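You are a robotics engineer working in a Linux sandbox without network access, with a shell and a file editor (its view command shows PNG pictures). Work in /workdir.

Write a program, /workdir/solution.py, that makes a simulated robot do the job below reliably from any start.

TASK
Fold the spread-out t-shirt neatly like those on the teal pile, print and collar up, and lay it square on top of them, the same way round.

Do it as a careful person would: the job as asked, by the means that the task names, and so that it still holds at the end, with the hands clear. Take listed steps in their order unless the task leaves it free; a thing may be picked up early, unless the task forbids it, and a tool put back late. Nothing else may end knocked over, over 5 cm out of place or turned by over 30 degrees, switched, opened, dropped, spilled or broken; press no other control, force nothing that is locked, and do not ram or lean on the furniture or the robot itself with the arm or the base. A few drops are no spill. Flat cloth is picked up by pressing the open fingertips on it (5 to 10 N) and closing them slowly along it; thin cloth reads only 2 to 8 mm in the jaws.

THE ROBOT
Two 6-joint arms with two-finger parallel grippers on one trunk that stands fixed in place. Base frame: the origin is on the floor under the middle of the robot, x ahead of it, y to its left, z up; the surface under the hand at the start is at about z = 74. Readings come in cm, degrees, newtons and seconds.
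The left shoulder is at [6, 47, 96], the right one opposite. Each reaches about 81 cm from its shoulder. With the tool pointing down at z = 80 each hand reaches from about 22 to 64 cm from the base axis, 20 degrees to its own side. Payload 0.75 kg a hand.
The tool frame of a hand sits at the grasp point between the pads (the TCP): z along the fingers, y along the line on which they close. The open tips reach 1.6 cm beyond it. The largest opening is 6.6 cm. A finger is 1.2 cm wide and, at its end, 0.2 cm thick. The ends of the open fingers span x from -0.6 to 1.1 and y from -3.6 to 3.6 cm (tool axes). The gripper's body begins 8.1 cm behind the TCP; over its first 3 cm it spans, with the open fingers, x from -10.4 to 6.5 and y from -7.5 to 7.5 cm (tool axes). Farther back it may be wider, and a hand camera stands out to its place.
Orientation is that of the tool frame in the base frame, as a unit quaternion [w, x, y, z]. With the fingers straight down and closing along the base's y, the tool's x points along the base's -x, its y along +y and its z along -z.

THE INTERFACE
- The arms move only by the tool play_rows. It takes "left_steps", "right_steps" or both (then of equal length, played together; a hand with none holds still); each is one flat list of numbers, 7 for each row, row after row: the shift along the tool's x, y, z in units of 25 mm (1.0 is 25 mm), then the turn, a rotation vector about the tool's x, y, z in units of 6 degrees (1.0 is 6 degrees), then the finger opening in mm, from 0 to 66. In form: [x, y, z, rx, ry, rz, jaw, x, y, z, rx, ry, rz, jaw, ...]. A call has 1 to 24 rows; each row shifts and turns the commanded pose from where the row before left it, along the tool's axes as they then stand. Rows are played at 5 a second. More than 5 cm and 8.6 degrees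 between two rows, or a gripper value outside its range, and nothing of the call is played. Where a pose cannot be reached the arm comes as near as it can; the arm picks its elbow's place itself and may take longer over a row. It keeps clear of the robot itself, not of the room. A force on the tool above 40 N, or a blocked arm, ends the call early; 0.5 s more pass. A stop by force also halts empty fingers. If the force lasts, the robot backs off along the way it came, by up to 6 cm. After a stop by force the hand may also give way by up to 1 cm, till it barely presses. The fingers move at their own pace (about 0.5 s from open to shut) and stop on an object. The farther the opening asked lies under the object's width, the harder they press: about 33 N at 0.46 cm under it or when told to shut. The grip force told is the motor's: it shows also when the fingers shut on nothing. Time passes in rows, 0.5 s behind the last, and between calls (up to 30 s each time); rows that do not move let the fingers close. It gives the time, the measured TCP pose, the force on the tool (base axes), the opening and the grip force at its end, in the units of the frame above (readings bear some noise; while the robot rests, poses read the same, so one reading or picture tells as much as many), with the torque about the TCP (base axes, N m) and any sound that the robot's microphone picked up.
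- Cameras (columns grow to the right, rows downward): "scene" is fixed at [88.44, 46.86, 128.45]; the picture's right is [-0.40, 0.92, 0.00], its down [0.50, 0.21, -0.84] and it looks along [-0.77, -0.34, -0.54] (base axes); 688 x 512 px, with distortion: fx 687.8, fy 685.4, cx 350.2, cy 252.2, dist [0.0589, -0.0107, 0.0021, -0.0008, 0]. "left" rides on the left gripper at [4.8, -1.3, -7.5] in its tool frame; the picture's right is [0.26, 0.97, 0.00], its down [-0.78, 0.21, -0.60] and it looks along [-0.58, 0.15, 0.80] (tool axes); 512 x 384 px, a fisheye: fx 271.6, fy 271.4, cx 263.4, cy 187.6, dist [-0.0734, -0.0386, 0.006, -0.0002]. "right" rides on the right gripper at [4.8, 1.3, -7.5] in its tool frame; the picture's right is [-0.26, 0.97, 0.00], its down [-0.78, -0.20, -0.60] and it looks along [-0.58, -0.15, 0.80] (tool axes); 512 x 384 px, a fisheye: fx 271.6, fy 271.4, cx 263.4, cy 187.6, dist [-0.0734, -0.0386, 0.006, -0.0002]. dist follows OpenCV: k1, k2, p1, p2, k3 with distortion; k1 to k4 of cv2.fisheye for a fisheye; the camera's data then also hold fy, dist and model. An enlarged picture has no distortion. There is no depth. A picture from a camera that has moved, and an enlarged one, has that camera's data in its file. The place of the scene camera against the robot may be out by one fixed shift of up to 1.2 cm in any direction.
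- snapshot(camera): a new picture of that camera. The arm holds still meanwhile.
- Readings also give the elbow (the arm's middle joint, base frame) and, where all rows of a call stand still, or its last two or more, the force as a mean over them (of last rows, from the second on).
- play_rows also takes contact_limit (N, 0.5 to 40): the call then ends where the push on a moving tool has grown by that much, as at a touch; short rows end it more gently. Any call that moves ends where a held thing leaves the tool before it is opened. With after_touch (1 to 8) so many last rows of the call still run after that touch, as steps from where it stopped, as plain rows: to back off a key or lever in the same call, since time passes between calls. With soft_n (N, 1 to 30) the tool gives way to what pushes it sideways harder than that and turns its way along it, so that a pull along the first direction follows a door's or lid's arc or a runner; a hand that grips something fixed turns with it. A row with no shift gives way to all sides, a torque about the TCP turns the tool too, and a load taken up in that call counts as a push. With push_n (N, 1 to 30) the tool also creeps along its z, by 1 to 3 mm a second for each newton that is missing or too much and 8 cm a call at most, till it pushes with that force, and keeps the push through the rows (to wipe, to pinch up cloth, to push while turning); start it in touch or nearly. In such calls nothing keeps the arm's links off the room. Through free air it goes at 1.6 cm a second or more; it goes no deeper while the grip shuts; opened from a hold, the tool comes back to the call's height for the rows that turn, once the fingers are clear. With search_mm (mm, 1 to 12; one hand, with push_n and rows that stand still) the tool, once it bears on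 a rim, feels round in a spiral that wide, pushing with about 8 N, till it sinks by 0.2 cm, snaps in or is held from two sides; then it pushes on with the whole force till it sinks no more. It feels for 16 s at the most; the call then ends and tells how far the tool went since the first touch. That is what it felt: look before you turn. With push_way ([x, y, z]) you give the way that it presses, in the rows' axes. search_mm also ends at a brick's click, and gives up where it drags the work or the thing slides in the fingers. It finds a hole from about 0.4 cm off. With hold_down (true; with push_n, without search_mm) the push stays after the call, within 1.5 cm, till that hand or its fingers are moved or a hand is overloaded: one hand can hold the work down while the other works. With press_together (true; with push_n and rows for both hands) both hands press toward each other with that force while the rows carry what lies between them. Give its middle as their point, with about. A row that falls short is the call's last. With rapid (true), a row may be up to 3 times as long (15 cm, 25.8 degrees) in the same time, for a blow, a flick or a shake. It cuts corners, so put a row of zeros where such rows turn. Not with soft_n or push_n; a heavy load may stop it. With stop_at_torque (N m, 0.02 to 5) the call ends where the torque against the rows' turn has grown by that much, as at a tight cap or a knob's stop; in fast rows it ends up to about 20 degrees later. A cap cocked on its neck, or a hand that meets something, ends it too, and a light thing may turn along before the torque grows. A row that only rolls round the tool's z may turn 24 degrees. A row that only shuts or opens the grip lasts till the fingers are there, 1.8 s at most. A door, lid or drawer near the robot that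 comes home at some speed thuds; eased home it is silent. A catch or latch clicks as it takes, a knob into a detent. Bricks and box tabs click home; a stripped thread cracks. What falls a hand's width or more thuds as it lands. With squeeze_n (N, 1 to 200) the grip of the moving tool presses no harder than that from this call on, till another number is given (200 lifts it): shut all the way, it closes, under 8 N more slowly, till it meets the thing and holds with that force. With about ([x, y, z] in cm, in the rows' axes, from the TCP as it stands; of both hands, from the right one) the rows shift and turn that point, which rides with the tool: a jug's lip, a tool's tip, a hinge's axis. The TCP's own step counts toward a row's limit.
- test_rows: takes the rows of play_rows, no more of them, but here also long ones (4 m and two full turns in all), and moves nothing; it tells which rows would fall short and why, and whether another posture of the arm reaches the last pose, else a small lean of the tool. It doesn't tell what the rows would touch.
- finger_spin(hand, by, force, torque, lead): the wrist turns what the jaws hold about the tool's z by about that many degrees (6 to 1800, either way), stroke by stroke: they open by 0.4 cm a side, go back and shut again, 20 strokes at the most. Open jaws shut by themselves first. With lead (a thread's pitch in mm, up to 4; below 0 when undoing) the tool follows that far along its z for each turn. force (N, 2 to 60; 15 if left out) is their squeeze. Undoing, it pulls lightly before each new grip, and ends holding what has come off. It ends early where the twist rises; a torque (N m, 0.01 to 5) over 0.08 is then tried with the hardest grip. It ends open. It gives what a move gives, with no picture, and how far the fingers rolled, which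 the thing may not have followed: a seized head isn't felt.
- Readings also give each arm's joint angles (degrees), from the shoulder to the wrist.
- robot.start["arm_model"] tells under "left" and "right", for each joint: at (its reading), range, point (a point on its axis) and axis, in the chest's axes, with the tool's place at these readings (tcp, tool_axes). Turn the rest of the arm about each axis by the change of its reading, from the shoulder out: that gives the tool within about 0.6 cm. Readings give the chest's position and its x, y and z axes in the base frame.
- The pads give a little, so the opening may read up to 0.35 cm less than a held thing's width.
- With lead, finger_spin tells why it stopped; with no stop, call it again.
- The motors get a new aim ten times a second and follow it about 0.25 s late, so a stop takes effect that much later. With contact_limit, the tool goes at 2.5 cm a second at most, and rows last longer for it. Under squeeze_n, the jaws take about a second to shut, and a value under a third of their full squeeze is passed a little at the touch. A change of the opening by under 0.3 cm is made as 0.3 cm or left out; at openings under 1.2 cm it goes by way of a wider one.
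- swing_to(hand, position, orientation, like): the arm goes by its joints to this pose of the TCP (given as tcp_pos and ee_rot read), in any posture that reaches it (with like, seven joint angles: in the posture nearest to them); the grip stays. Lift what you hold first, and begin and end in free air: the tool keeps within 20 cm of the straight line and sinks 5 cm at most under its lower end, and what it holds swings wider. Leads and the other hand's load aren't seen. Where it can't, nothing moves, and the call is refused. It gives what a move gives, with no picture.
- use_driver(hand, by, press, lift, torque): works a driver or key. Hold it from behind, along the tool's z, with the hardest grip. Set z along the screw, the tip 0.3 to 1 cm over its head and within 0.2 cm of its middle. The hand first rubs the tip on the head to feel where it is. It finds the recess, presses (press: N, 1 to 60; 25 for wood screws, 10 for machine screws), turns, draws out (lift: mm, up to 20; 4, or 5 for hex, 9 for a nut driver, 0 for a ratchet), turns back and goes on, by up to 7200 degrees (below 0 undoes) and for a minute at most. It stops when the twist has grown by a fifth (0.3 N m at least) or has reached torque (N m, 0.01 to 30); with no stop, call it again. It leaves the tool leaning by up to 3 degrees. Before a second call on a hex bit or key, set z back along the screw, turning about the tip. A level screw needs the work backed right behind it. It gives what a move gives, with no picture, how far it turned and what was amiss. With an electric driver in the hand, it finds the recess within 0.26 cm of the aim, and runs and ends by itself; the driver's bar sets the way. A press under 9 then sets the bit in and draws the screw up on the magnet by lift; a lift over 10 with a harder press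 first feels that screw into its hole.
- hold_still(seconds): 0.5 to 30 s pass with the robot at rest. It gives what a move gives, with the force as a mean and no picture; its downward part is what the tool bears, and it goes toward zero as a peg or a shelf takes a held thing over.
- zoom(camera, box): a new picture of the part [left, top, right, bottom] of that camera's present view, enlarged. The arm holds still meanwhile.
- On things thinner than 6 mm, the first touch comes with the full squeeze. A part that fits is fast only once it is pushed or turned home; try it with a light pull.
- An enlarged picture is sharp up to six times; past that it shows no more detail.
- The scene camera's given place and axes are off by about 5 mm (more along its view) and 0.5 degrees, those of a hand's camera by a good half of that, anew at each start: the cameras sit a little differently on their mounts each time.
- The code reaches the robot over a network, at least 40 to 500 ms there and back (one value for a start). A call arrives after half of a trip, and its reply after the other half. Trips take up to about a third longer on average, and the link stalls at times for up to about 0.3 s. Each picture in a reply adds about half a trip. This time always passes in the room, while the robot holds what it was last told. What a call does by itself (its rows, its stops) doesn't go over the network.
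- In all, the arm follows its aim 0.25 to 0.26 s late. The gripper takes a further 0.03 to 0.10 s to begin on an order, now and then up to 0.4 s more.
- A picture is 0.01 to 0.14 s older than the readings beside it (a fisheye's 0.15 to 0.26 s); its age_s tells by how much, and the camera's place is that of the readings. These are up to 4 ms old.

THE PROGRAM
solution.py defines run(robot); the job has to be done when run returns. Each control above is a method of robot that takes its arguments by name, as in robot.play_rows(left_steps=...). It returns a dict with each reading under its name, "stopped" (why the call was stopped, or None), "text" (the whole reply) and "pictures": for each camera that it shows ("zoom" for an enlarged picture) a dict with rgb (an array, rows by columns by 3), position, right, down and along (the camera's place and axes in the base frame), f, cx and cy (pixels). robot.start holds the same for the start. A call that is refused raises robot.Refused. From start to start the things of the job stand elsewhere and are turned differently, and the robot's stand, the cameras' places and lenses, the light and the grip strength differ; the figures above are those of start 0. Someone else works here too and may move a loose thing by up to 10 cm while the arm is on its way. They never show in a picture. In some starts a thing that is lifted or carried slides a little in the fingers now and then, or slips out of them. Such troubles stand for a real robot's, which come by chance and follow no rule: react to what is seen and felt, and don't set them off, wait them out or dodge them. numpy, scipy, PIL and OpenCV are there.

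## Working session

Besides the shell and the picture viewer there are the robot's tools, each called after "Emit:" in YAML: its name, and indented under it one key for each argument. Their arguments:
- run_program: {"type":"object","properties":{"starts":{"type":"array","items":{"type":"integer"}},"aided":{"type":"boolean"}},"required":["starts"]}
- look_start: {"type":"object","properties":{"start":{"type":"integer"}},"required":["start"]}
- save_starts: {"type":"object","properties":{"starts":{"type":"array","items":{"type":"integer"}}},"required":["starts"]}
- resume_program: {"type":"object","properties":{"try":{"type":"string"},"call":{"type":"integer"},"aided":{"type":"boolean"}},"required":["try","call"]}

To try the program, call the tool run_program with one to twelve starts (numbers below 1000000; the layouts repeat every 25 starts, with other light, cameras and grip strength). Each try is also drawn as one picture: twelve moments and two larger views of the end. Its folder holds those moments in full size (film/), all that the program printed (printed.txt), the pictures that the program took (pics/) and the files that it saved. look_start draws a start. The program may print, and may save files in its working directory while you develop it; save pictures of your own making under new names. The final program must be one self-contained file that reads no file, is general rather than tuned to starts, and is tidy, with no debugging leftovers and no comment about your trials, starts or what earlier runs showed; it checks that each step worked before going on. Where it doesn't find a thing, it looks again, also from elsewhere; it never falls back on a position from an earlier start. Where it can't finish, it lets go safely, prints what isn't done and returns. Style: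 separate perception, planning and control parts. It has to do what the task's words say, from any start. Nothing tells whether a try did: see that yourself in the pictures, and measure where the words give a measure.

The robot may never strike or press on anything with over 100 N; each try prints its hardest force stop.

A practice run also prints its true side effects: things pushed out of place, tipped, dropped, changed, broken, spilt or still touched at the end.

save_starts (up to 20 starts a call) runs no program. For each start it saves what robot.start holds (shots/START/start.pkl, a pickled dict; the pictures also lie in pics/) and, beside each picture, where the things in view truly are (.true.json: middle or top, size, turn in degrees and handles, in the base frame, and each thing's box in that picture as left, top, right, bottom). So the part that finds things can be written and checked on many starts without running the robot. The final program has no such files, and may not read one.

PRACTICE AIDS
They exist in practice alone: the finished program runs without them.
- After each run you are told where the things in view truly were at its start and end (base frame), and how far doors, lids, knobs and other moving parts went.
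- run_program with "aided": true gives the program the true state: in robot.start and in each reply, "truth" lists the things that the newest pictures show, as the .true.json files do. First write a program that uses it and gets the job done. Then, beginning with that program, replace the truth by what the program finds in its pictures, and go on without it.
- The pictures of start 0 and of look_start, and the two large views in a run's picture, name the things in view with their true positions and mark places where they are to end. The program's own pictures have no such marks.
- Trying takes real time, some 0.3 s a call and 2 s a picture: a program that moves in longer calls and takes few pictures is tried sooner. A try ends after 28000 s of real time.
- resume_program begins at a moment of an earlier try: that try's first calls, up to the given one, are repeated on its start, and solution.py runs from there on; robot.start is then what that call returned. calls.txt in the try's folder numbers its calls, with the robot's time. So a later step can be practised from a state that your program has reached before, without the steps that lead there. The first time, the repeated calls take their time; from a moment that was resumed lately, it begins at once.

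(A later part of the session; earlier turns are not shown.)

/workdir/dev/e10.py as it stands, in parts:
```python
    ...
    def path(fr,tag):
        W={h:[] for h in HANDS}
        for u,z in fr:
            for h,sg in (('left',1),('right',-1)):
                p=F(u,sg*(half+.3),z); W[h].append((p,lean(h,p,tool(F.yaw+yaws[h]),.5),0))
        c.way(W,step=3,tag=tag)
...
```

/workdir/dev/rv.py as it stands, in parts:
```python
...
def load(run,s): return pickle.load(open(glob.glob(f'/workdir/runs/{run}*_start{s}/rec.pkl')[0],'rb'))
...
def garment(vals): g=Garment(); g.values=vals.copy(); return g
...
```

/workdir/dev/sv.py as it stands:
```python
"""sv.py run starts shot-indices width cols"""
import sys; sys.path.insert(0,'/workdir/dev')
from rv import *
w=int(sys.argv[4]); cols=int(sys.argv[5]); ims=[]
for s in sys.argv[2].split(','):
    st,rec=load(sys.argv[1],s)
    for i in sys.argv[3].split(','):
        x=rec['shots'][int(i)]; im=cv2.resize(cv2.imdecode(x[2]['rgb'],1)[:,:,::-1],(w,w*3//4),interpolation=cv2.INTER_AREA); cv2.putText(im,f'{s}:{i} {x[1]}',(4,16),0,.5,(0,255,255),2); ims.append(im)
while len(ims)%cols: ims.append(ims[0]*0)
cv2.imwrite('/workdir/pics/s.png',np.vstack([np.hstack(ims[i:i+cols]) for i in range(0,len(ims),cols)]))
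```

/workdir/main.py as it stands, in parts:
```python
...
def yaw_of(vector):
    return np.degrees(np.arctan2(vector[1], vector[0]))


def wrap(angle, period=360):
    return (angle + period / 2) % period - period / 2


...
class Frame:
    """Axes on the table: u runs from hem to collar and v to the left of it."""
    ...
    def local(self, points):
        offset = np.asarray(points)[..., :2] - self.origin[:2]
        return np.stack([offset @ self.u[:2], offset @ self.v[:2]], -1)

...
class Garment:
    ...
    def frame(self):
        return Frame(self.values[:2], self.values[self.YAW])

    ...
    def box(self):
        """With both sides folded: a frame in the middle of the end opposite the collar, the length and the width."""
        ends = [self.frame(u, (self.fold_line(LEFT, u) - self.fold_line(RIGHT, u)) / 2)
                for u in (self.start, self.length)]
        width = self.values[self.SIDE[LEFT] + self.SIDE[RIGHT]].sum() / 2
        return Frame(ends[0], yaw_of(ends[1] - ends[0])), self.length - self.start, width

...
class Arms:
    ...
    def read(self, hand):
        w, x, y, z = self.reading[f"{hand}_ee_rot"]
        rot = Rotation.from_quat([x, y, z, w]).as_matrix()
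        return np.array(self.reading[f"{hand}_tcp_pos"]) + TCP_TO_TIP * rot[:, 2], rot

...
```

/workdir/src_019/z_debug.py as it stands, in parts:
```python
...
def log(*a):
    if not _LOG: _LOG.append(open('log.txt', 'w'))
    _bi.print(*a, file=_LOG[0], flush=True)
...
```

View /workdir/pics/s.png

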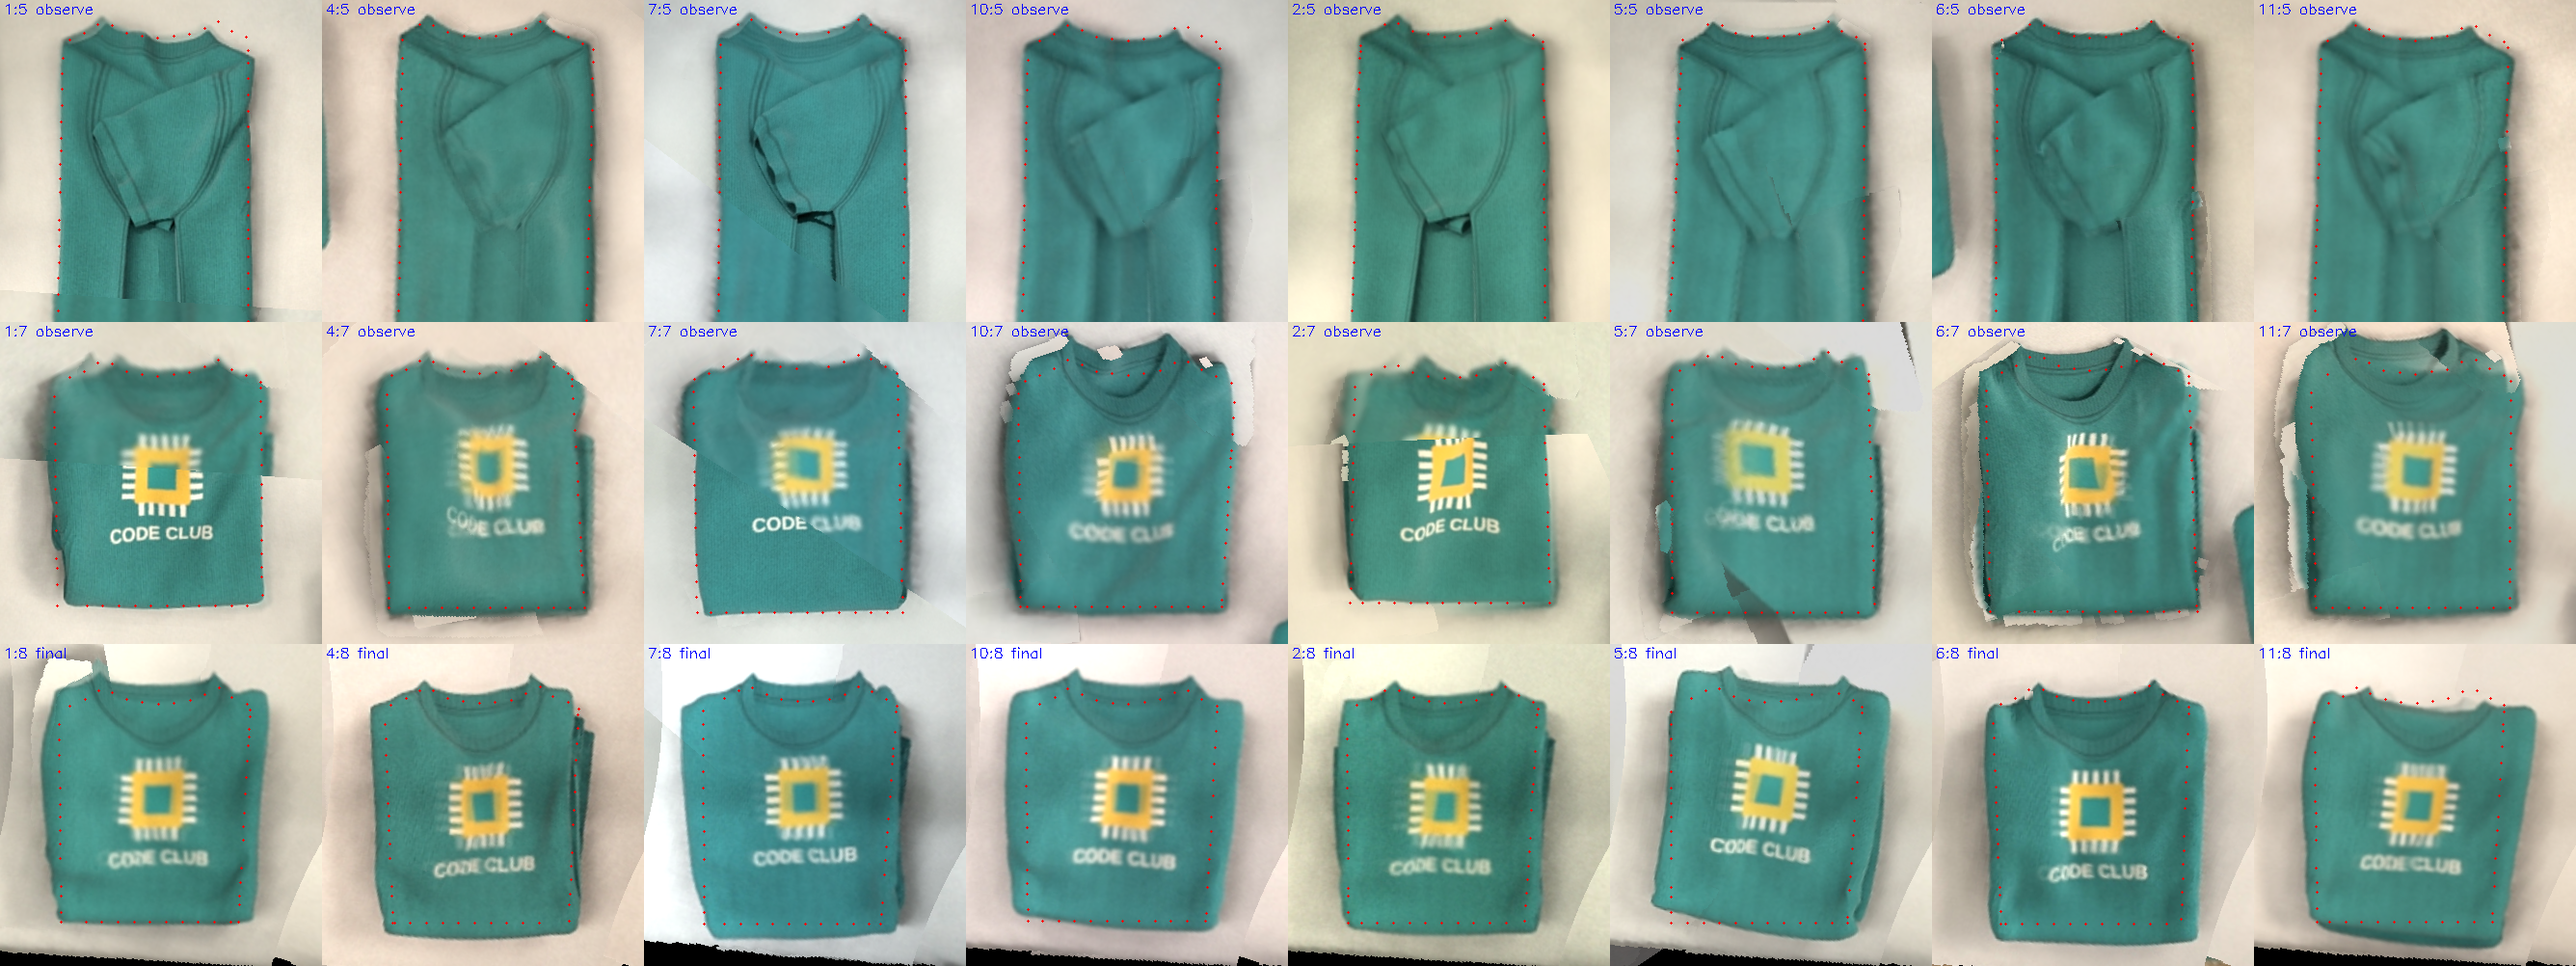

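View /workdir/runs/020_start9/film.png

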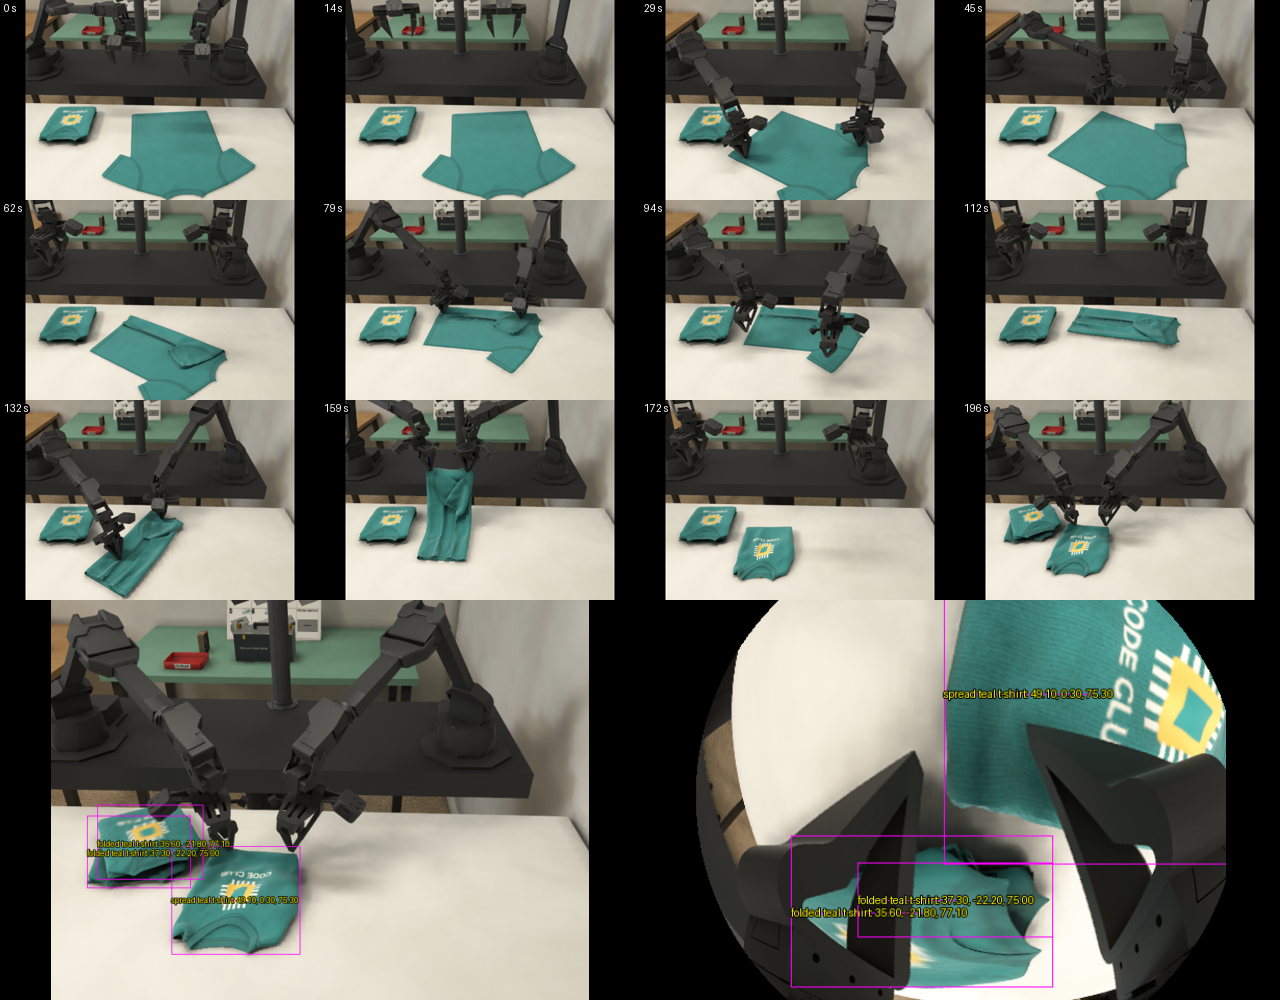

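```bash
cd /workdir; cat runs/020_start9/printed.txt; python3 - <<'E'
import sys; sys.path.insert(0,'/workdir/dev')
from rv import *
for s in (9,0,3):
    st,rec=load('020',s); last=None
    for i,x in enumerate(rec['shots']):
        P=x[4].get('pile1'); c=(P['centre'],P['yaw'])
        if c!=last: print(s,i,x[0],c); last=c
E
for s in 0 4 6 1; do echo == $s; grep -A2 -E "<lay_on_pile|\] lay_on" runs/020_start$s/log.txt | grep -v '^--' | sed -n 7,21p | cut -c1-150; done
```

```text
Stopped: the controller broke the call off; the robot may have moved. Not done: lay it on the pile.
9 0 2 ([38.1, -22.5, 77.1], -89.0)
0 0 2 ([38.1, -22.5, 77.1], -89.0)
0 72 131 ([32.3, -26.9, 77.1], -84.0)
3 0 2 ([33.1, -27.5, 77.1], -89.0)
3 72 132 ([29.3, -30.1, 77.1], -89.0)
3 75 137 ([29.3, -30.1, 77.1], -88.0)
== 0
[130 t=188.5 real=1656] lay_on_pile<run rows=16 
    l p=[ 28.6 -15.5  78.8] dp=[ 0.4  0.3 -1.5] tilt=20 F=[  4. -10.   2.] op=0.59 g=29.9 q=[68, 64, 0, 36, 7, 60, 137]
    r p=[ 28.8 -30.1  80.1] dp=[ 0.1  0.2 -0.2] tilt=8 F=[ 3.  6. -2.] op=0.66 g=22.6 q=[31, 6, 0, 137, 13, 34, 83]
[134 t=191.1 real=1849] lay_on_pile<run rows=4 
    l p=[ 28.  -15.3  79.1] dp=[ 0.2  0.9 -1.9] tilt=19 F=[-2.  6. -0.] op=2.8 g=0.1 q=[68, 64, 0, 35, 7, 62, 138]
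    r p=[ 28.6 -30.6  79.9] dp=[ 0.1 -0.2 -0.3] tilt=8 F=[ 3.  2. -1.] op=2.76 g=0.1 q=[30, 6, 0, 138, 13, 34, 82]
[135 t=196.4 real=1909] travel<look_from<lay_on_pile rows=23 
    l p=[ 28.3  21.8 109. ] dp=[ 0.3 -0.2 -0.9] tilt=5 F=[ 3. -3.  1.] op=6.4 g=0.2 q=[47, -2, 0, 84, 4, 100, 46]
    r p=[ 38.7 -30.4 105.5] dp=[ 0.3 -0.2 -0.5] tilt=3 F=[-3. -2. -2.] op=6.37 g=0.0 q=[28, 3, 0, 84, -2, 93, -54]
[139 t=202.9 real=1931] travel<look_from<lay_on_pile rows=24 
    l p=[ 28.3  22.  108.8] dp=[ 0.3  0.  -1.1] tilt=5 F=[ 1. -1.  0.] op=6.4 g=0.1 q=[47, -1, 0, 84, 3, 100, 46]
    r p=[ 38.9 -16.4 105.2] dp=[ 0.4 -0.3 -0.7] tilt=3 F=[-4. -4. -2.] op=6.37 g=0.0 q=[44, 20, 0, 60, -2, 100, 120]
== 4
[130 t=166.6 real=1485] lay_on_pile<run rows=16 
    l p=[ 28.1 -15.9  79.4] dp=[-0.1  0.3 -1.5] tilt=22 F=[  3. -10.   3.] op=0.65 g=20.1 q=[68, 62, 0, 37, 6, 59, 136]
    r p=[ 29.2 -30.5  80.3] dp=[ 0.3  0.1 -0.6] tilt=10 F=[ 3.  5. -1.] op=0.79 g=7.6 q=[28, 5, 0, 137, 16, 33, 82]
[134 t=173.2 real=1788] lay_on_pile<run rows=4 
    l p=[ 28.5 -15.8  80. ] dp=[ 0.1  0.7 -1.6] tilt=22 F=[-2.  4. -0.] op=2.84 g=0.1 q=[68, 62, 0, 35, 6, 60, 137]
    r p=[ 28.7 -30.9  80.3] dp=[ 0.2 -0.3 -0.8] tilt=10 F=[ 2.  1. -2.] op=2.81 g=0.0 q=[28, 5, 0, 138, 16, 33, 82]
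[135 t=178.4 real=1881] travel<look_from<lay_on_pile rows=23 
    l p=[ 28.6  21.8 109.1] dp=[ 0.7 -0.2 -0.9] tilt=2 F=[ 3. -3.  0.] op=6.59 g=0.0 q=[47, -1, 0, 83, 2, 99, 45]
    r p=[ 38.3 -30.7 105.4] dp=[ 0.1 -0.6 -0.6] tilt=1 F=[-2. -2. -2.] op=6.59 g=0.1 q=[27, 1, 0, 87, 0, 91, -53]
[139 t=184.1 real=1896] travel<look_from<lay_on_pile rows=24 
    l p=[ 28.7  22.2 109. ] dp=[ 0.7  0.2 -1. ] tilt=2 F=[ 2. -2.  1.] op=6.59 g=0.0 q=[46, -2, 0, 84, 2, 99, 45]
    r p=[ 38.4 -16.6 105.4] dp=[ 0.1 -0.5 -0.6] tilt=1 F=[-4. -4. -2.] op=6.59 g=0.1 q=[43, 19, 0, 63, 0, 98, 122]
== 6
[130 t=182.5 real=1510] lay_on_pile<run rows=14 
    l p=[ 28.5 -16.   79.8] dp=[ 0.2  0.2 -0.9] tilt=20 F=[ 0. -0.  1.] op=0.78 g=19.6 q=[69, 64, 0, 34, 3, 61, 142]
    r p=[ 29.1 -30.8  80.2] dp=[ 0.2 -0.2 -0.5] tilt=9 F=[ 2.  4. -2.] op=0.7 g=13.7 q=[29, 5, 0, 136, 14, 36, 82]
[134 t=184.9 real=1696] lay_on_pile<run rows=4 
    l p=[ 28.3 -16.1  79.6] dp=[ 0.2  0.4 -1.5] tilt=20 F=[ 0. -2.  1.] op=2.78 g=0.1 q=[69, 64, 0, 34, 3, 60, 143]
    r p=[ 28.9 -30.8  80.2] dp=[ 0.2 -0.4 -0.6] tilt=9 F=[ 2.  2. -2.] op=2.78 g=0.0 q=[29, 5, 0, 136, 14, 36, 83]
[135 t=190.2 real=1790] travel<look_from<lay_on_pile rows=23 
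    l p=[ 28.2  21.7 109. ] dp=[ 0.2 -0.3 -1. ] tilt=2 F=[ 2. -3.  1.] op=6.4 g=0.1 q=[49, -2, 0, 85, 0, 99, 51]
    r p=[ 38.8 -30.3 105.5] dp=[ 0.2 -0.1 -0.5] tilt=2 F=[-2. -1. -1.] op=6.4 g=0.0 q=[28, 3, 0, 84, -1, 95, -53]
[139 t=196.4 real=1811] travel<look_from<lay_on_pile rows=24 
    l p=[ 28.1  22.  108.9] dp=[ 0.1  0.  -1.1] tilt=3 F=[ 1. -0. -3.] op=6.4 g=0.0 q=[48, -2, 0, 85, 0, 100, 51]
    r p=[ 39.  -16.4 105.2] dp=[ 0.4 -0.2 -0.7] tilt=2 F=[-3. -4. -2.] op=6.4 g=0.2 q=[43, 20, 0, 60, 0, 101, 121]
== 1
[130 t=186.2 real=1437] lay_on_pile<run rows=16 
    l p=[ 24.3 -20.6  79.8] dp=[ 0.2  0.4 -0.8] tilt=29 F=[-2.  5.  2.] op=0.78 g=13.1 q=[73, 65, 0, 34, 3, 50, 144]
    r p=[ 24.8 -35.3  80.4] dp=[ 0.3 -0.1 -0.2] tilt=12 F=[ 2.  5. -2.] op=0.71 g=14.5 q=[22, -4, 0, 148, 20, 30, 75]
[134 t=188.7 real=1594] lay_on_pile<run rows=4 
    l p=[ 24.3 -20.8  79.8] dp=[ 0.4  0.6 -1.1] tilt=30 F=[-1.  5.  1.] op=2.78 g=0.0 q=[73, 65, 0, 34, 3, 50, 144]
    r p=[ 24.5 -35.5  80.2] dp=[ 0.4 -0.4 -0.2] tilt=12 F=[ 3.  1. -2.] op=2.81 g=0.2 q=[22, -4, 0, 149, 20, 29, 76]
[135 t=194.2 real=1656] travel<look_from<lay_on_pile rows=24 
    l p=[ 28.5  21.7 109.1] dp=[ 0.5 -0.2 -0.9] tilt=2 F=[ 2. -3.  2.] op=6.38 g=0.1 q=[47, -1, 0, 83, 0, 100, 48]
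    r p=[ 33.1 -35.9 105.4] dp=[ 0.3 -0.2 -0.5] tilt=4 F=[-2. -1. -2.] op=6.41 g=0.0 q=[22, -11, 0, 100, 3, 89, -57]
[139 t=200.6 real=1675] travel<look_from<lay_on_pile rows=24 
    l p=[ 28.6  21.8 109.1] dp=[ 0.6 -0.2 -0.9] tilt=2 F=[ 4. -3.  1.] op=6.38 g=0.1 q=[47, -1, 0, 83, 0, 100, 48]
    r p=[ 33.2 -22.  105.3] dp=[ 0.4 -0.4 -0.6] tilt=4 F=[-2. -2. -1.] op=6.41 g=0.1 q=[42, 3, 0, 84, 3, 90, 121]
```

```bash
cd /workdir; python3 - <<'E'
import re
for s in range(12):
    L=[re.match(r'\[(\d+) t=([\d.]+) real=(\d+)\] (\S+) rows=(\d+)',l) for l in open(f'runs/020_start{s}/log.txt')]
    L=[(int(m[1]),float(m[2]),int(m[3]),m[4],int(m[5])) for m in L if m]
    print(s,' | '.join(f"{b[3].split('<')[0][:6]}{b[4]} {b[1]-a[1]:.1f}s {b[2]-a[2]}" for a,b in zip(L,L[1:]) if b[2]-a[2]>70), 'total',L[-1][2])
E
grep -A2 -E "carry<lay_on" runs/020_start{0,3,8,4}/log.txt | cut -c1-170; cat runs/020_start9/calls.txt | tail -4
```

```text
0 press14 4.0s 76 | press19 4.6s 86 | press14 3.5s 71 | carry15 4.6s 75 | carry16 4.0s 182 | lay_on16 4.9s 351 | lay_on4 2.6s 193 total 1931
1 press14 3.5s 72 | press20 4.7s 91 | press14 3.5s 79 | carry12 3.2s 84 | lay_on16 5.0s 259 | lay_on4 2.5s 157 total 1675
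2 press14 3.4s 80 | lay_on14 3.9s 192 | lay_on4 6.6s 384 | travel23 5.4s 92 total 1778
3 press19 4.6s 102 | press14 3.4s 73 | carry12 3.1s 154 | lay_on16 4.6s 292 | lay_on4 2.2s 139 | travel23 5.3s 87 total 1802
4 press14 3.4s 89 | press24 5.6s 71 | press14 3.4s 81 | carry16 3.8s 130 | lay_on16 4.2s 265 | lay_on4 6.6s 303 | travel23 5.2s 93 total 1896
5 press19 4.7s 87 | press14 3.6s 113 | carry14 3.6s 166 | lay_on14 4.7s 287 | lay_on4 2.8s 172 | travel23 5.4s 206 total 2088
6 press19 4.8s 86 | press14 3.5s 102 | carry14 3.5s 134 | lay_on14 4.5s 279 | lay_on4 2.4s 186 | travel23 5.3s 94 total 1811
7 press19 4.4s 83 | press14 3.4s 72 | press14 3.3s 75 | carry16 3.8s 100 | lay_on18 4.6s 271 | lay_on4 1.8s 114 | travel23 5.2s 73 total 1653
8 press19 4.7s 120 | press24 5.8s 84 | press14 3.7s 140 | carry12 3.4s 184 | lay_on16 6.2s 570 | lay_on4 3.8s 363 total 2461
9 press14 3.6s 81 | press14 3.6s 114 | let_go7 6.6s 825 total 1983
10 press19 4.8s 109 | press24 5.9s 87 | carry16 6.5s 84 | press14 3.8s 203 | pinch1 1.2s 77 | carry12 3.5s 222 | lay_on16 6.7s 536 | lay_on4 4.2s 166 total 2422
11 press19 4.4s 85 | carry16 4.5s 79 | press14 3.5s 82 | carry12 3.2s 90 | lay_on16 4.7s 272 | lay_on4 2.2s 144 total 1656
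runs/020_start0/log.txt:[126 t=183.6 real=1305] carry<lay_on_pile<run rows=16 
runs/020_start0/log.txt-    l p=[52.8 -5.3 76. ] dp=[ 0.2  0.1 -0.3] tilt=35 F=[ 1. -2.  4.] op=0.59 g=29.7 q=[44, 65, 0, 43, 16, 38, 106]
runs/020_start0/log.txt-    r p=[ 52.7 -19.2  75.4] dp=[-0.3  0.6 -0.8] tilt=7 F=[5. 6. 4.] op=0.66 g=23.2 q=[28, 50, 0, 68, 8, 59, 87]
--
runs/020_start3/log.txt:[127 t=170.8 real=1264] carry<lay_on_pile<run rows=12 
runs/020_start3/log.txt-    l p=[48.1 -9.5 76.1] dp=[ 0.3  0.  -0.1] tilt=35 F=[ 2. -3.  8.] op=0.7 g=22.4 q=[49, 66, 0, 43, 15, 37, 117]
runs/020_start3/log.txt-    r p=[ 48.  -23.5  75.4] dp=[-0.3  0.4 -0.9] tilt=11 F=[4. 5. 2.] op=0.81 g=22.6 q=[25, 39, 0, 89, 13, 48, 86]
--
runs/020_start8/log.txt:[126 t=215.4 real=1466] carry<lay_on_pile<run rows=12 
runs/020_start8/log.txt-    l p=[48.2 -9.5 76. ] dp=[ 0.5  0.2 -0.3] tilt=37 F=[ 3. -5.  8.] op=0.77 g=16.1 q=[51, 66, 0, 44, 13, 34, 114]
runs/020_start8/log.txt-    r p=[ 47.9 -23.5  75.3] dp=[-0.5  0.5 -1. ] tilt=10 F=[4. 5. 1.] op=0.7 g=20.2 q=[24, 39, 0, 89, 13, 49, 83]
--
runs/020_start4/log.txt:[126 t=162.4 real=1220] carry<lay_on_pile<run rows=16 
runs/020_start4/log.txt-    l p=[52.4 -5.6 75.3] dp=[ 0.3  0.5 -1. ] tilt=35 F=[ 6. -6.  4.] op=0.65 g=19.8 q=[45, 66, 0, 43, 15, 36, 106]
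runs/020_start4/log.txt-    r p=[ 52.3 -19.3  75.6] dp=[-0.4  1.1 -0.7] tilt=10 F=[4. 6. 4.] op=0.83 g=8.0 q=[27, 48, 0, 71, 11, 56, 87]
123 184.9 s play_rows
124 188.5 s play_rows
125 189.5 s play_rows
126 196.1 s play_rows
```

```bash
cd /workdir; cat > dev/t10.py <<'E'
import sys,re; sys.path.insert(0,'/workdir/dev')
from rv import *
np.set_printoptions(linewidth=220,suppress=True,precision=1)
def desc(F,T):
    C=F.local(np.array(T['corners'])); C=C[np.argsort(C[:,0])]; n=C[:2][np.argsort(-C[:2,1])]; f=C[2:][np.argsort(-C[2:,1])]
    return f"near u {n[:,0].mean():5.1f} v {n[:,1].mean():4.1f} w {n[0,1]-n[1,1]:4.1f} skew {yaw_of(n[0]-n[1])-90:4.1f} | far u {f[:,0].mean():4.1f} v {f[:,1].mean():4.1f} w {f[0,1]-f[1,1]:4.1f} | axis {yaw_of(f.mean(0)-n.mean(0)):4.1f} neck {F.local(T['neck'])}"
for s in sys.argv[2].split(','):
    st,rec=load(sys.argv[1],s); S=rec['states']; tags=[x[0] for x in S]
    if 'final' not in tags: continue
    f=tags.index('final'); l=len(tags)-1-tags[::-1].index('lifted')
    tag,n,gv,pv,c,T=S[l+1]; g=garment(gv); b,L,W=g.box()
    print(f'{s:>2} table L {L:.1f} W {W:.1f} yaw {wrap(b.yaw):4.1f} endskew {np.degrees((gv[10]-gv[9])/20)+wrap(g.frame.yaw-b.yaw):4.1f}:',desc(b,T['shirt']))
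    T=S[f][5]; P=T['pile1']; pb=garment(pv); F=Frame(P['centre'],P['yaw']+90)
    txt=open(glob.glob(f'/workdir/runs/{sys.argv[1]}*_start{s}/log.txt')[0]).read()
    H=[(np.array(m[0].split(),float),np.array(m[1].split(),float)) for m in re.findall(r'(?:press<pinch|lay_on_pile<run).*\n +l p=\[(.*?)\].*\n +r p=\[(.*?)\]',txt)]
    hy=[round(yaw_of(a-b_)-90,1) for a,b_ in H]
    print(f'   pile est {F.local(pb.middle)} yaw {wrap(pb.box()[0].yaw-F.yaw):3.1f}          :',desc(F,T['shirt']),'hands',hy[-6:])
E
python3 dev/t10.py 020 0,1,2,3,4,5,6,7,8,10,11
```

```text
 0 table L 24.0 W 20.1 yaw -1.8 endskew -0.5: near u  -0.5 v -0.6 w 18.8 skew -1.2 | far u 22.2 v  0.3 w 18.5 | axis  2.2 neck [23.3 -0.2]
   pile est [6.5 3.1] yaw -4.0          : near u  -5.3 v  4.1 w 18.9 skew -3.0 | far u 15.5 v  3.4 w 17.4 | axis -2.0 neck [15.6  3.5] hands [np.float64(1.2), np.float64(-2.4), np.float64(-2.9), np.float64(-0.4), np.float64(0.8), np.float64(2.2)]
 1 table L 23.0 W 19.2 yaw -0.4 endskew -0.8: near u   0.4 v -0.0 w 18.5 skew -1.2 | far u 22.4 v  0.0 w 17.4 | axis  0.2 neck [23.3  0.3]
   pile est [-0.1 -1. ] yaw 0.8          : near u  -9.7 v -0.6 w 18.2 skew  1.8 | far u 11.1 v -0.1 w 19.4 | axis  1.5 neck [12.2  0.2] hands [np.float64(-1.2), np.float64(-1.2), np.float64(-2.1), np.float64(0.4), np.float64(1.9), np.float64(0.8)]
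 2 table L 22.5 W 18.1 yaw -1.4 endskew -1.2: near u  -0.7 v  0.1 w 17.9 skew -1.1 | far u 21.7 v  0.1 w 16.9 | axis  0.1 neck [21.2 -1.1]
   pile est [ 1.1 -1.2] yaw 2.3          : near u -10.2 v -0.9 w 17.4 skew  2.0 | far u 10.4 v  0.2 w 18.4 | axis  3.0 neck [11.1  0.3] hands [np.float64(1.2), np.float64(-2.4), np.float64(-2.1), np.float64(3.2), np.float64(0.8), np.float64(3.1)]
 3 table L 23.5 W 19.1 yaw -1.5 endskew  2.7: near u  -0.4 v  0.1 w 18.5 skew  2.4 | far u 22.0 v  0.2 w 18.2 | axis  0.3 neck [22.9  1.4]
   pile est [4.4 1.4] yaw 0.1          : near u  -6.9 v  2.7 w 18.5 skew -1.7 | far u 13.6 v  2.1 w 19.8 | axis -1.6 neck [14.   2.9] hands [np.float64(-1.1), np.float64(-2.4), np.float64(-2.1), np.float64(-0.4), np.float64(-1.6), np.float64(3.1)]
 4 table L 23.4 W 17.7 yaw -0.0 endskew -0.4: near u  -0.5 v  0.2 w 17.8 skew -1.6 | far u 22.7 v  0.1 w 16.2 | axis -0.2 neck [23.3 -1. ]
   pile est [ 0.2 -0.6] yaw 1.2          : near u -11.3 v -0.3 w 17.7 skew  1.6 | far u  9.9 v  1.1 w 18.3 | axis  3.6 neck [10.6  0.2] hands [np.float64(0.8), np.float64(-2.0), np.float64(-0.4), np.float64(-0.4), np.float64(4.3), np.float64(0.8)]
 5 table L 24.3 W 18.6 yaw -6.7 endskew -2.0: near u  -0.3 v  0.4 w 19.1 skew -1.7 | far u 22.9 v  0.2 w 17.5 | axis -0.4 neck [23.3  0.3]
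   pile est [ 0.5 -0.9] yaw 0.7          : near u -10.1 v  0.2 w 19.3 skew -4.3 | far u 11.3 v -1.5 w 19.2 | axis -4.6 neck [11.9 -1.4] hands [np.float64(-0.4), np.float64(-6.6), np.float64(-6.7), np.float64(2.0), np.float64(-1.9), np.float64(1.5)]
 6 table L 24.0 W 19.1 yaw -4.0 endskew  0.9: near u  -0.7 v  0.1 w 19.1 skew  1.6 | far u 21.7 v  0.1 w 18.7 | axis  0.0 neck [22.9 -0. ]
   pile est [ 0.7 -0.7] yaw 1.4          : near u -11.7 v -0.8 w 18.6 skew -0.4 | far u  9.3 v -0.6 w 19.1 | axis  0.5 neck [10.3 -0.4] hands [np.float64(-0.4), np.float64(-4.7), np.float64(-4.3), np.float64(2.0), np.float64(2.3), np.float64(2.3)]
 7 table L 24.2 W 19.1 yaw -0.6 endskew  0.6: near u  -0.0 v -0.1 w 17.8 skew -1.4 | far u 23.0 v -0.0 w 17.1 | axis  0.2 neck [24.2 -1.1]
   pile est [ 0.4 -1.3] yaw 1.8          : near u -11.1 v -1.3 w 17.2 skew  3.7 | far u 10.4 v  1.6 w 18.8 | axis  7.6 neck [11.7 -0. ] hands [np.float64(0.8), np.float64(-1.2), np.float64(-0.8), np.float64(1.2), np.float64(5.1), np.float64(-0.4)]
 8 table L 23.1 W 18.7 yaw  2.3 endskew -2.2: near u  -0.0 v -0.0 w 18.6 skew -2.6 | far u 21.8 v -0.2 w 17.9 | axis -0.4 neck [23. -1.]
   pile est [4.5 1.8] yaw 3.5          : near u  -6.1 v  2.8 w 17.1 skew  2.0 | far u 14.2 v  4.4 w 19.1 | axis  4.4 neck [14.3  3.7] hands [np.float64(0.0), np.float64(1.2), np.float64(3.0), np.float64(-1.2), np.float64(-4.3), np.float64(3.0)]
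10 table L 23.2 W 19.6 yaw  4.5 endskew  1.4: near u  -0.2 v -0.3 w 18.4 skew  0.8 | far u 22.1 v -0.6 w 19.0 | axis -0.9 neck [22.6 -0.2]
   pile est [ 0.2 -0.6] yaw 0.4          : near u -10.0 v  0.2 w 19.1 skew -2.6 | far u 10.1 v -0.6 w 20.8 | axis -2.1 neck [11.4 -0.8] hands [np.float64(-3.8), np.float64(4.3), np.float64(4.3), np.float64(1.6), np.float64(0.0), np.float64(1.6)]
11 table L 23.4 W 18.4 yaw -2.2 endskew -1.0: near u  -0.6 v -0.1 w 17.8 skew  0.6 | far u 21.9 v -0.3 w 18.7 | axis -0.5 neck [22.7 -0. ]
   pile est [2.9 0.3] yaw 5.2          : near u  -8.6 v  0.1 w 17.8 skew  0.4 | far u 12.2 v  0.4 w 19.9 | axis  0.7 neck [12.4  0.5] hands [np.float64(-5.1), np.float64(-4.0), np.float64(-1.7), np.float64(-0.4), np.float64(-3.5), np.float64(7.1)]
```

```bash
cd /workdir; cat > dev/t11.py <<'E'
import sys,re; sys.path.insert(0,'/workdir/dev')
from rv import *
np.set_printoptions(linewidth=220,suppress=True,precision=1)
def cs(T):
    C=np.array(T['corners']); ne=np.array(T['neck']); C=C[np.argsort(-np.linalg.norm((C-ne)[:,:2],axis=1))]; n=C[:2][np.argsort(-C[:2,1])]; f=C[2:][np.argsort(-C[2:,1])]; return n,f
for s in sys.argv[2].split(','):
    st,rec=load(sys.argv[1],s); S=rec['states']; tags=[x[0] for x in S]
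    if 'final' not in tags: continue
    n=S[tags.index('final')][1]; print('==',s)
    txt=open(glob.glob(f'/workdir/runs/{sys.argv[1]}*_start{s}/log.txt')[0]).read(); txt=txt[txt.index('PARCEL'):]
    ev=[]
    for m in re.findall(r'\[(\d+) t=.*\] (\S+) rows=(\d+).*\n +l p=\[(.*?)\].*op=(\S+).*\n +r p=\[(.*?)\].*op=(\S+)',txt):
        if m[1].startswith(('travel','hover')): continue
        a,b=np.array(m[3].split(),float),np.array(m[5].split(),float); ev.append((int(m[0]),f'{m[1][:12]:12} l {a} r {b} yaw {yaw_of(a-b)-90:5.1f} op {m[4]} {m[6]}'))
    k0=ev[0][0]; seen=set()
    for x in rec['shots']:
        if x[0]>=k0-1 and x[1]=='right' or x[0]==k0-1:
            a,f=cs(x[4]['shirt']); ev.append((x[0],f"   TRUE near {a[0]} {a[1]} skew {yaw_of(a[0]-a[1])-90:5.1f} axis {yaw_of(f.mean(0)-a.mean(0)):5.1f} far w {np.linalg.norm(f[0]-f[1]):.1f} pile {x[4]['pile1']['centre']}"))
    for e in sorted(ev): print('  ',*e)
E
python3 dev/t11.py 020 5,7,4,10,2
```

```text
== 5
   122    TRUE near [43.6 11.7 75.5] [40.8 -7.2 75.6] skew  -8.4 axis  -7.1 far w 17.5 pile [33.1, -27.5, 77.1]
   123 press<pinch< l [44.6  9.2 75.7] r [42.9 -5.5 75.5] yaw  -6.6 op 5.43 5.41
   124 press<pinch< l [45.2  8.6 75.7] r [43.6 -5.  74.6] yaw  -6.7 op 0.75 0.68
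   125 pinch<grasp< l [44.9  8.8 75.8] r [43.1 -5.7 75.2] yaw  -7.1 op 0.73 0.65
   126 carry<lay_on l [ 44.6 -12.9  81.8] r [ 45.1 -27.5  81.5] yaw   2.0 op 0.7 0.65
   128    TRUE near [ 43.7 -10.9  76. ] [ 45.7 -29.7  81.4] skew   6.1 axis  12.7 far w 18.5 pile [33.1, -27.5, 77.1]
   130 lay_on_pile< l [ 25.2 -20.5  80.6] r [ 24.7 -35.5  80.6] yaw  -1.9 op 0.73 0.65
   132    TRUE near [ 25.1 -18.1  80.3] [ 24.7 -37.1  82.7] skew  -1.2 axis  -3.5 far w 19.0 pile [33.0, -27.5, 77.1]
   134 lay_on_pile< l [ 24.  -20.5  80.1] r [ 24.4 -35.3  80.5] yaw   1.5 op 2.89 2.83
   137    TRUE near [ 23.4 -17.8  79.4] [ 22.3 -37.1  80.4] skew  -3.3 axis  -3.6 far w 19.2 pile [33.0, -27.5, 77.1]
   141    TRUE near [ 23.4 -17.8  79.4] [ 22.3 -37.1  80.4] skew  -3.3 axis  -3.6 far w 19.2 pile [33.0, -27.5, 77.1]
== 7
   123    TRUE near [42.1 12.3 75.8] [41.5 -5.5 75.8] skew  -1.9 axis  -0.4 far w 17.2 pile [33.1, -27.5, 77.1]
   124 press<pinch< l [43.3 10.9 75.7] r [43.  -3.7 75.6] yaw  -1.2 op 5.54 5.44
   125 press<pinch< l [43.9 10.3 74.9] r [43.7 -3.2 75.1] yaw  -0.8 op 0.7 0.67
   126 pinch<grasp< l [43.4 10.8 75.4] r [43.3 -3.5 75.5] yaw  -0.4 op 0.67 0.67
   127 carry<lay_on l [48.2 -9.  75.1] r [ 48.5 -23.   75.1] yaw   1.2 op 0.67 0.67
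   129    TRUE near [48.  -7.2 76.7] [ 49.1 -25.6  74.4] skew   3.4 axis   8.0 far w 17.6 pile [33.1, -27.5, 77.1]
   131 lay_on_pile< l [ 23.6 -21.1  79.9] r [ 24.9 -35.7  80.6] yaw   5.1 op 0.67 0.67
   133    TRUE near [ 23.9 -19.2  81.8] [ 25.7 -38.   79.6] skew   5.5 axis   9.3 far w 18.5 pile [33.1, -27.5, 77.1]
   135 lay_on_pile< l [ 24.7 -20.8  79.9] r [ 24.6 -35.8  80.4] yaw  -0.4 op 2.78 2.75
   138    TRUE near [ 21.3 -20.4  80.1] [ 22.7 -37.6  81. ] skew   4.7 axis   8.6 far w 19.0 pile [33.1, -27.5, 77.1]
   142    TRUE near [ 21.3 -20.4  80.1] [ 22.7 -37.6  81. ] skew   4.7 axis   8.6 far w 19.0 pile [33.1, -27.5, 77.1]
== 4
   122    TRUE near [41.3 13.3 75.8] [40.8 -4.5 74.9] skew  -1.6 axis  -0.2 far w 16.2 pile [38.1, -22.5, 77.1]
   123 press<pinch< l [42.9 11.4 75.7] r [42.4 -2.9 75.7] yaw  -2.0 op 5.36 5.58
   124 press<pinch< l [43.4 10.9 75. ] r [43.3 -2.5 75.6] yaw  -0.4 op 0.68 0.86
   125 pinch<grasp< l [43.1 11.3 75.7] r [43.1 -2.7 75.8] yaw   0.0 op 0.65 0.83
   126 carry<lay_on l [52.4 -5.6 75.3] r [ 52.3 -19.3  75.6] yaw  -0.4 op 0.65 0.83
   128    TRUE near [52.2 -3.2 76.7] [ 52.  -21.1  74.1] skew  -0.6 axis   4.3 far w 16.7 pile [38.1, -22.5, 77.1]
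   130 lay_on_pile< l [ 28.1 -15.9  79.4] r [ 29.2 -30.5  80.3] yaw   4.3 op 0.65 0.79
   132    TRUE near [ 28.7 -13.5  79.2] [ 29.  -31.8  79.1] skew   0.9 axis   4.5 far w 18.0 pile [38.1, -22.5, 77.1]
   134 lay_on_pile< l [ 28.5 -15.8  80. ] r [ 28.7 -30.9  80.3] yaw   0.8 op 2.84 2.81
   137    TRUE near [ 26.4 -14.1  79.6] [ 27.2 -31.8  78.7] skew   2.6 axis   4.6 far w 18.4 pile [38.1, -22.5, 77.1]
   141    TRUE near [ 26.4 -14.1  79.6] [ 27.2 -31.8  78.7] skew   2.6 axis   4.6 far w 18.4 pile [38.1, -22.5, 77.1]
== 10
   123    TRUE near [40.9  5.2 75.6] [ 42.6 -13.1  75.1] skew   5.3 axis   3.6 far w 19.0 pile [33.1, -27.5, 77.1]
   124 press<pinch< l [42.6  3.8 75.5] r [ 43.7 -10.7  75.7] yaw   4.3 op 5.49 5.38
   125 press<pinch< l [43.3  3.2 75.4] r [ 44.3 -10.1  74.9] yaw   4.3 op 0.75 0.7
   126 pinch<grasp< l [42.9  3.7 75.5] r [ 43.7 -10.8  75.3] yaw   3.2 op 0.73 0.68
   127 carry<lay_on l [47.4 -9.4 75.7] r [ 47.8 -23.6  75.2] yaw   1.6 op 0.73 0.68
   129    TRUE near [47.5 -6.7 76.2] [ 48.1 -25.9  74.2] skew   1.8 axis   0.9 far w 18.6 pile [33.1, -27.5, 77.1]
   131 lay_on_pile< l [ 24.7 -20.3  80. ] r [ 24.7 -35.1  80.3] yaw   0.0 op 0.7 0.68
   133    TRUE near [ 25.1 -17.8  80.5] [ 24.7 -36.9  81.1] skew  -1.2 axis  -0.9 far w 20.7 pile [33.1, -27.5, 77.1]
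   135 lay_on_pile< l [ 24.1 -20.5  79.4] r [ 24.5 -35.1  80.2] yaw   1.6 op 2.78 2.78
   138    TRUE near [ 23.2 -18.1  80. ] [ 23.  -37.2  79.5] skew  -0.6 axis  -0.1 far w 20.8 pile [33.1, -27.5, 77.1]
   142    TRUE near [ 23.2 -18.1  80. ] [ 23.  -37.2  79.5] skew  -0.6 axis  -0.1 far w 20.8 pile [33.1, -27.5, 77.1]
== 2
   122    TRUE near [39.8  7.  74.7] [ 39.  -10.9  75.6] skew  -2.6 axis  -1.3 far w 16.9 pile [33.1, -27.5, 77.1]
   123 press<pinch< l [41.7  5.2 75.8] r [41.1 -9.2 75.7] yaw  -2.4 op 5.41 5.41
   124 press<pinch< l [42.3  4.8 75.5] r [41.8 -8.8 75.1] yaw  -2.1 op 0.7 0.68
   125 pinch<grasp< l [41.8  5.3 75.8] r [41.5 -9.3 75.7] yaw  -1.2 op 0.7 0.65
   126 carry<lay_on l [ 43.7 -13.9  82.1] r [ 44.5 -28.4  81.9] yaw   3.2 op 0.68 0.65
   128    TRUE near [ 42.8 -12.2  77.8] [ 44.5 -29.8  80.9] skew   5.5 axis  18.0 far w 17.3 pile [33.1, -27.5, 77.1]
   130 lay_on_pile< l [ 24.6 -21.2  80.2] r [ 24.8 -35.9  80.5] yaw   0.8 op 0.7 0.65
   132    TRUE near [ 24.6 -18.8  80.5] [ 25.1 -37.6  79.7] skew   1.5 axis   2.4 far w 18.1 pile [32.6, -27.7, 77.1]
   134 lay_on_pile< l [ 24.  -21.1  79.7] r [ 24.8 -35.8  80.4] yaw   3.1 op 2.81 2.86
   137    TRUE near [ 22.1 -19.9  80.7] [ 22.7 -37.3  79.9] skew   2.0 axis   3.0 far w 18.4 pile [32.6, -27.7, 77.1]
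   141    TRUE near [ 22.1 -19.9  80.7] [ 22.7 -37.3  79.9] skew   2.0 axis   3.0 far w 18.4 pile [32.6, -27.7, 77.1]
```

```bash
cd /workdir; python3 dev/sv.py 020 2,6,7 -12,-11,-10,-9,-8,-7,-5,-2 330 8
```

```text
(no output)
```

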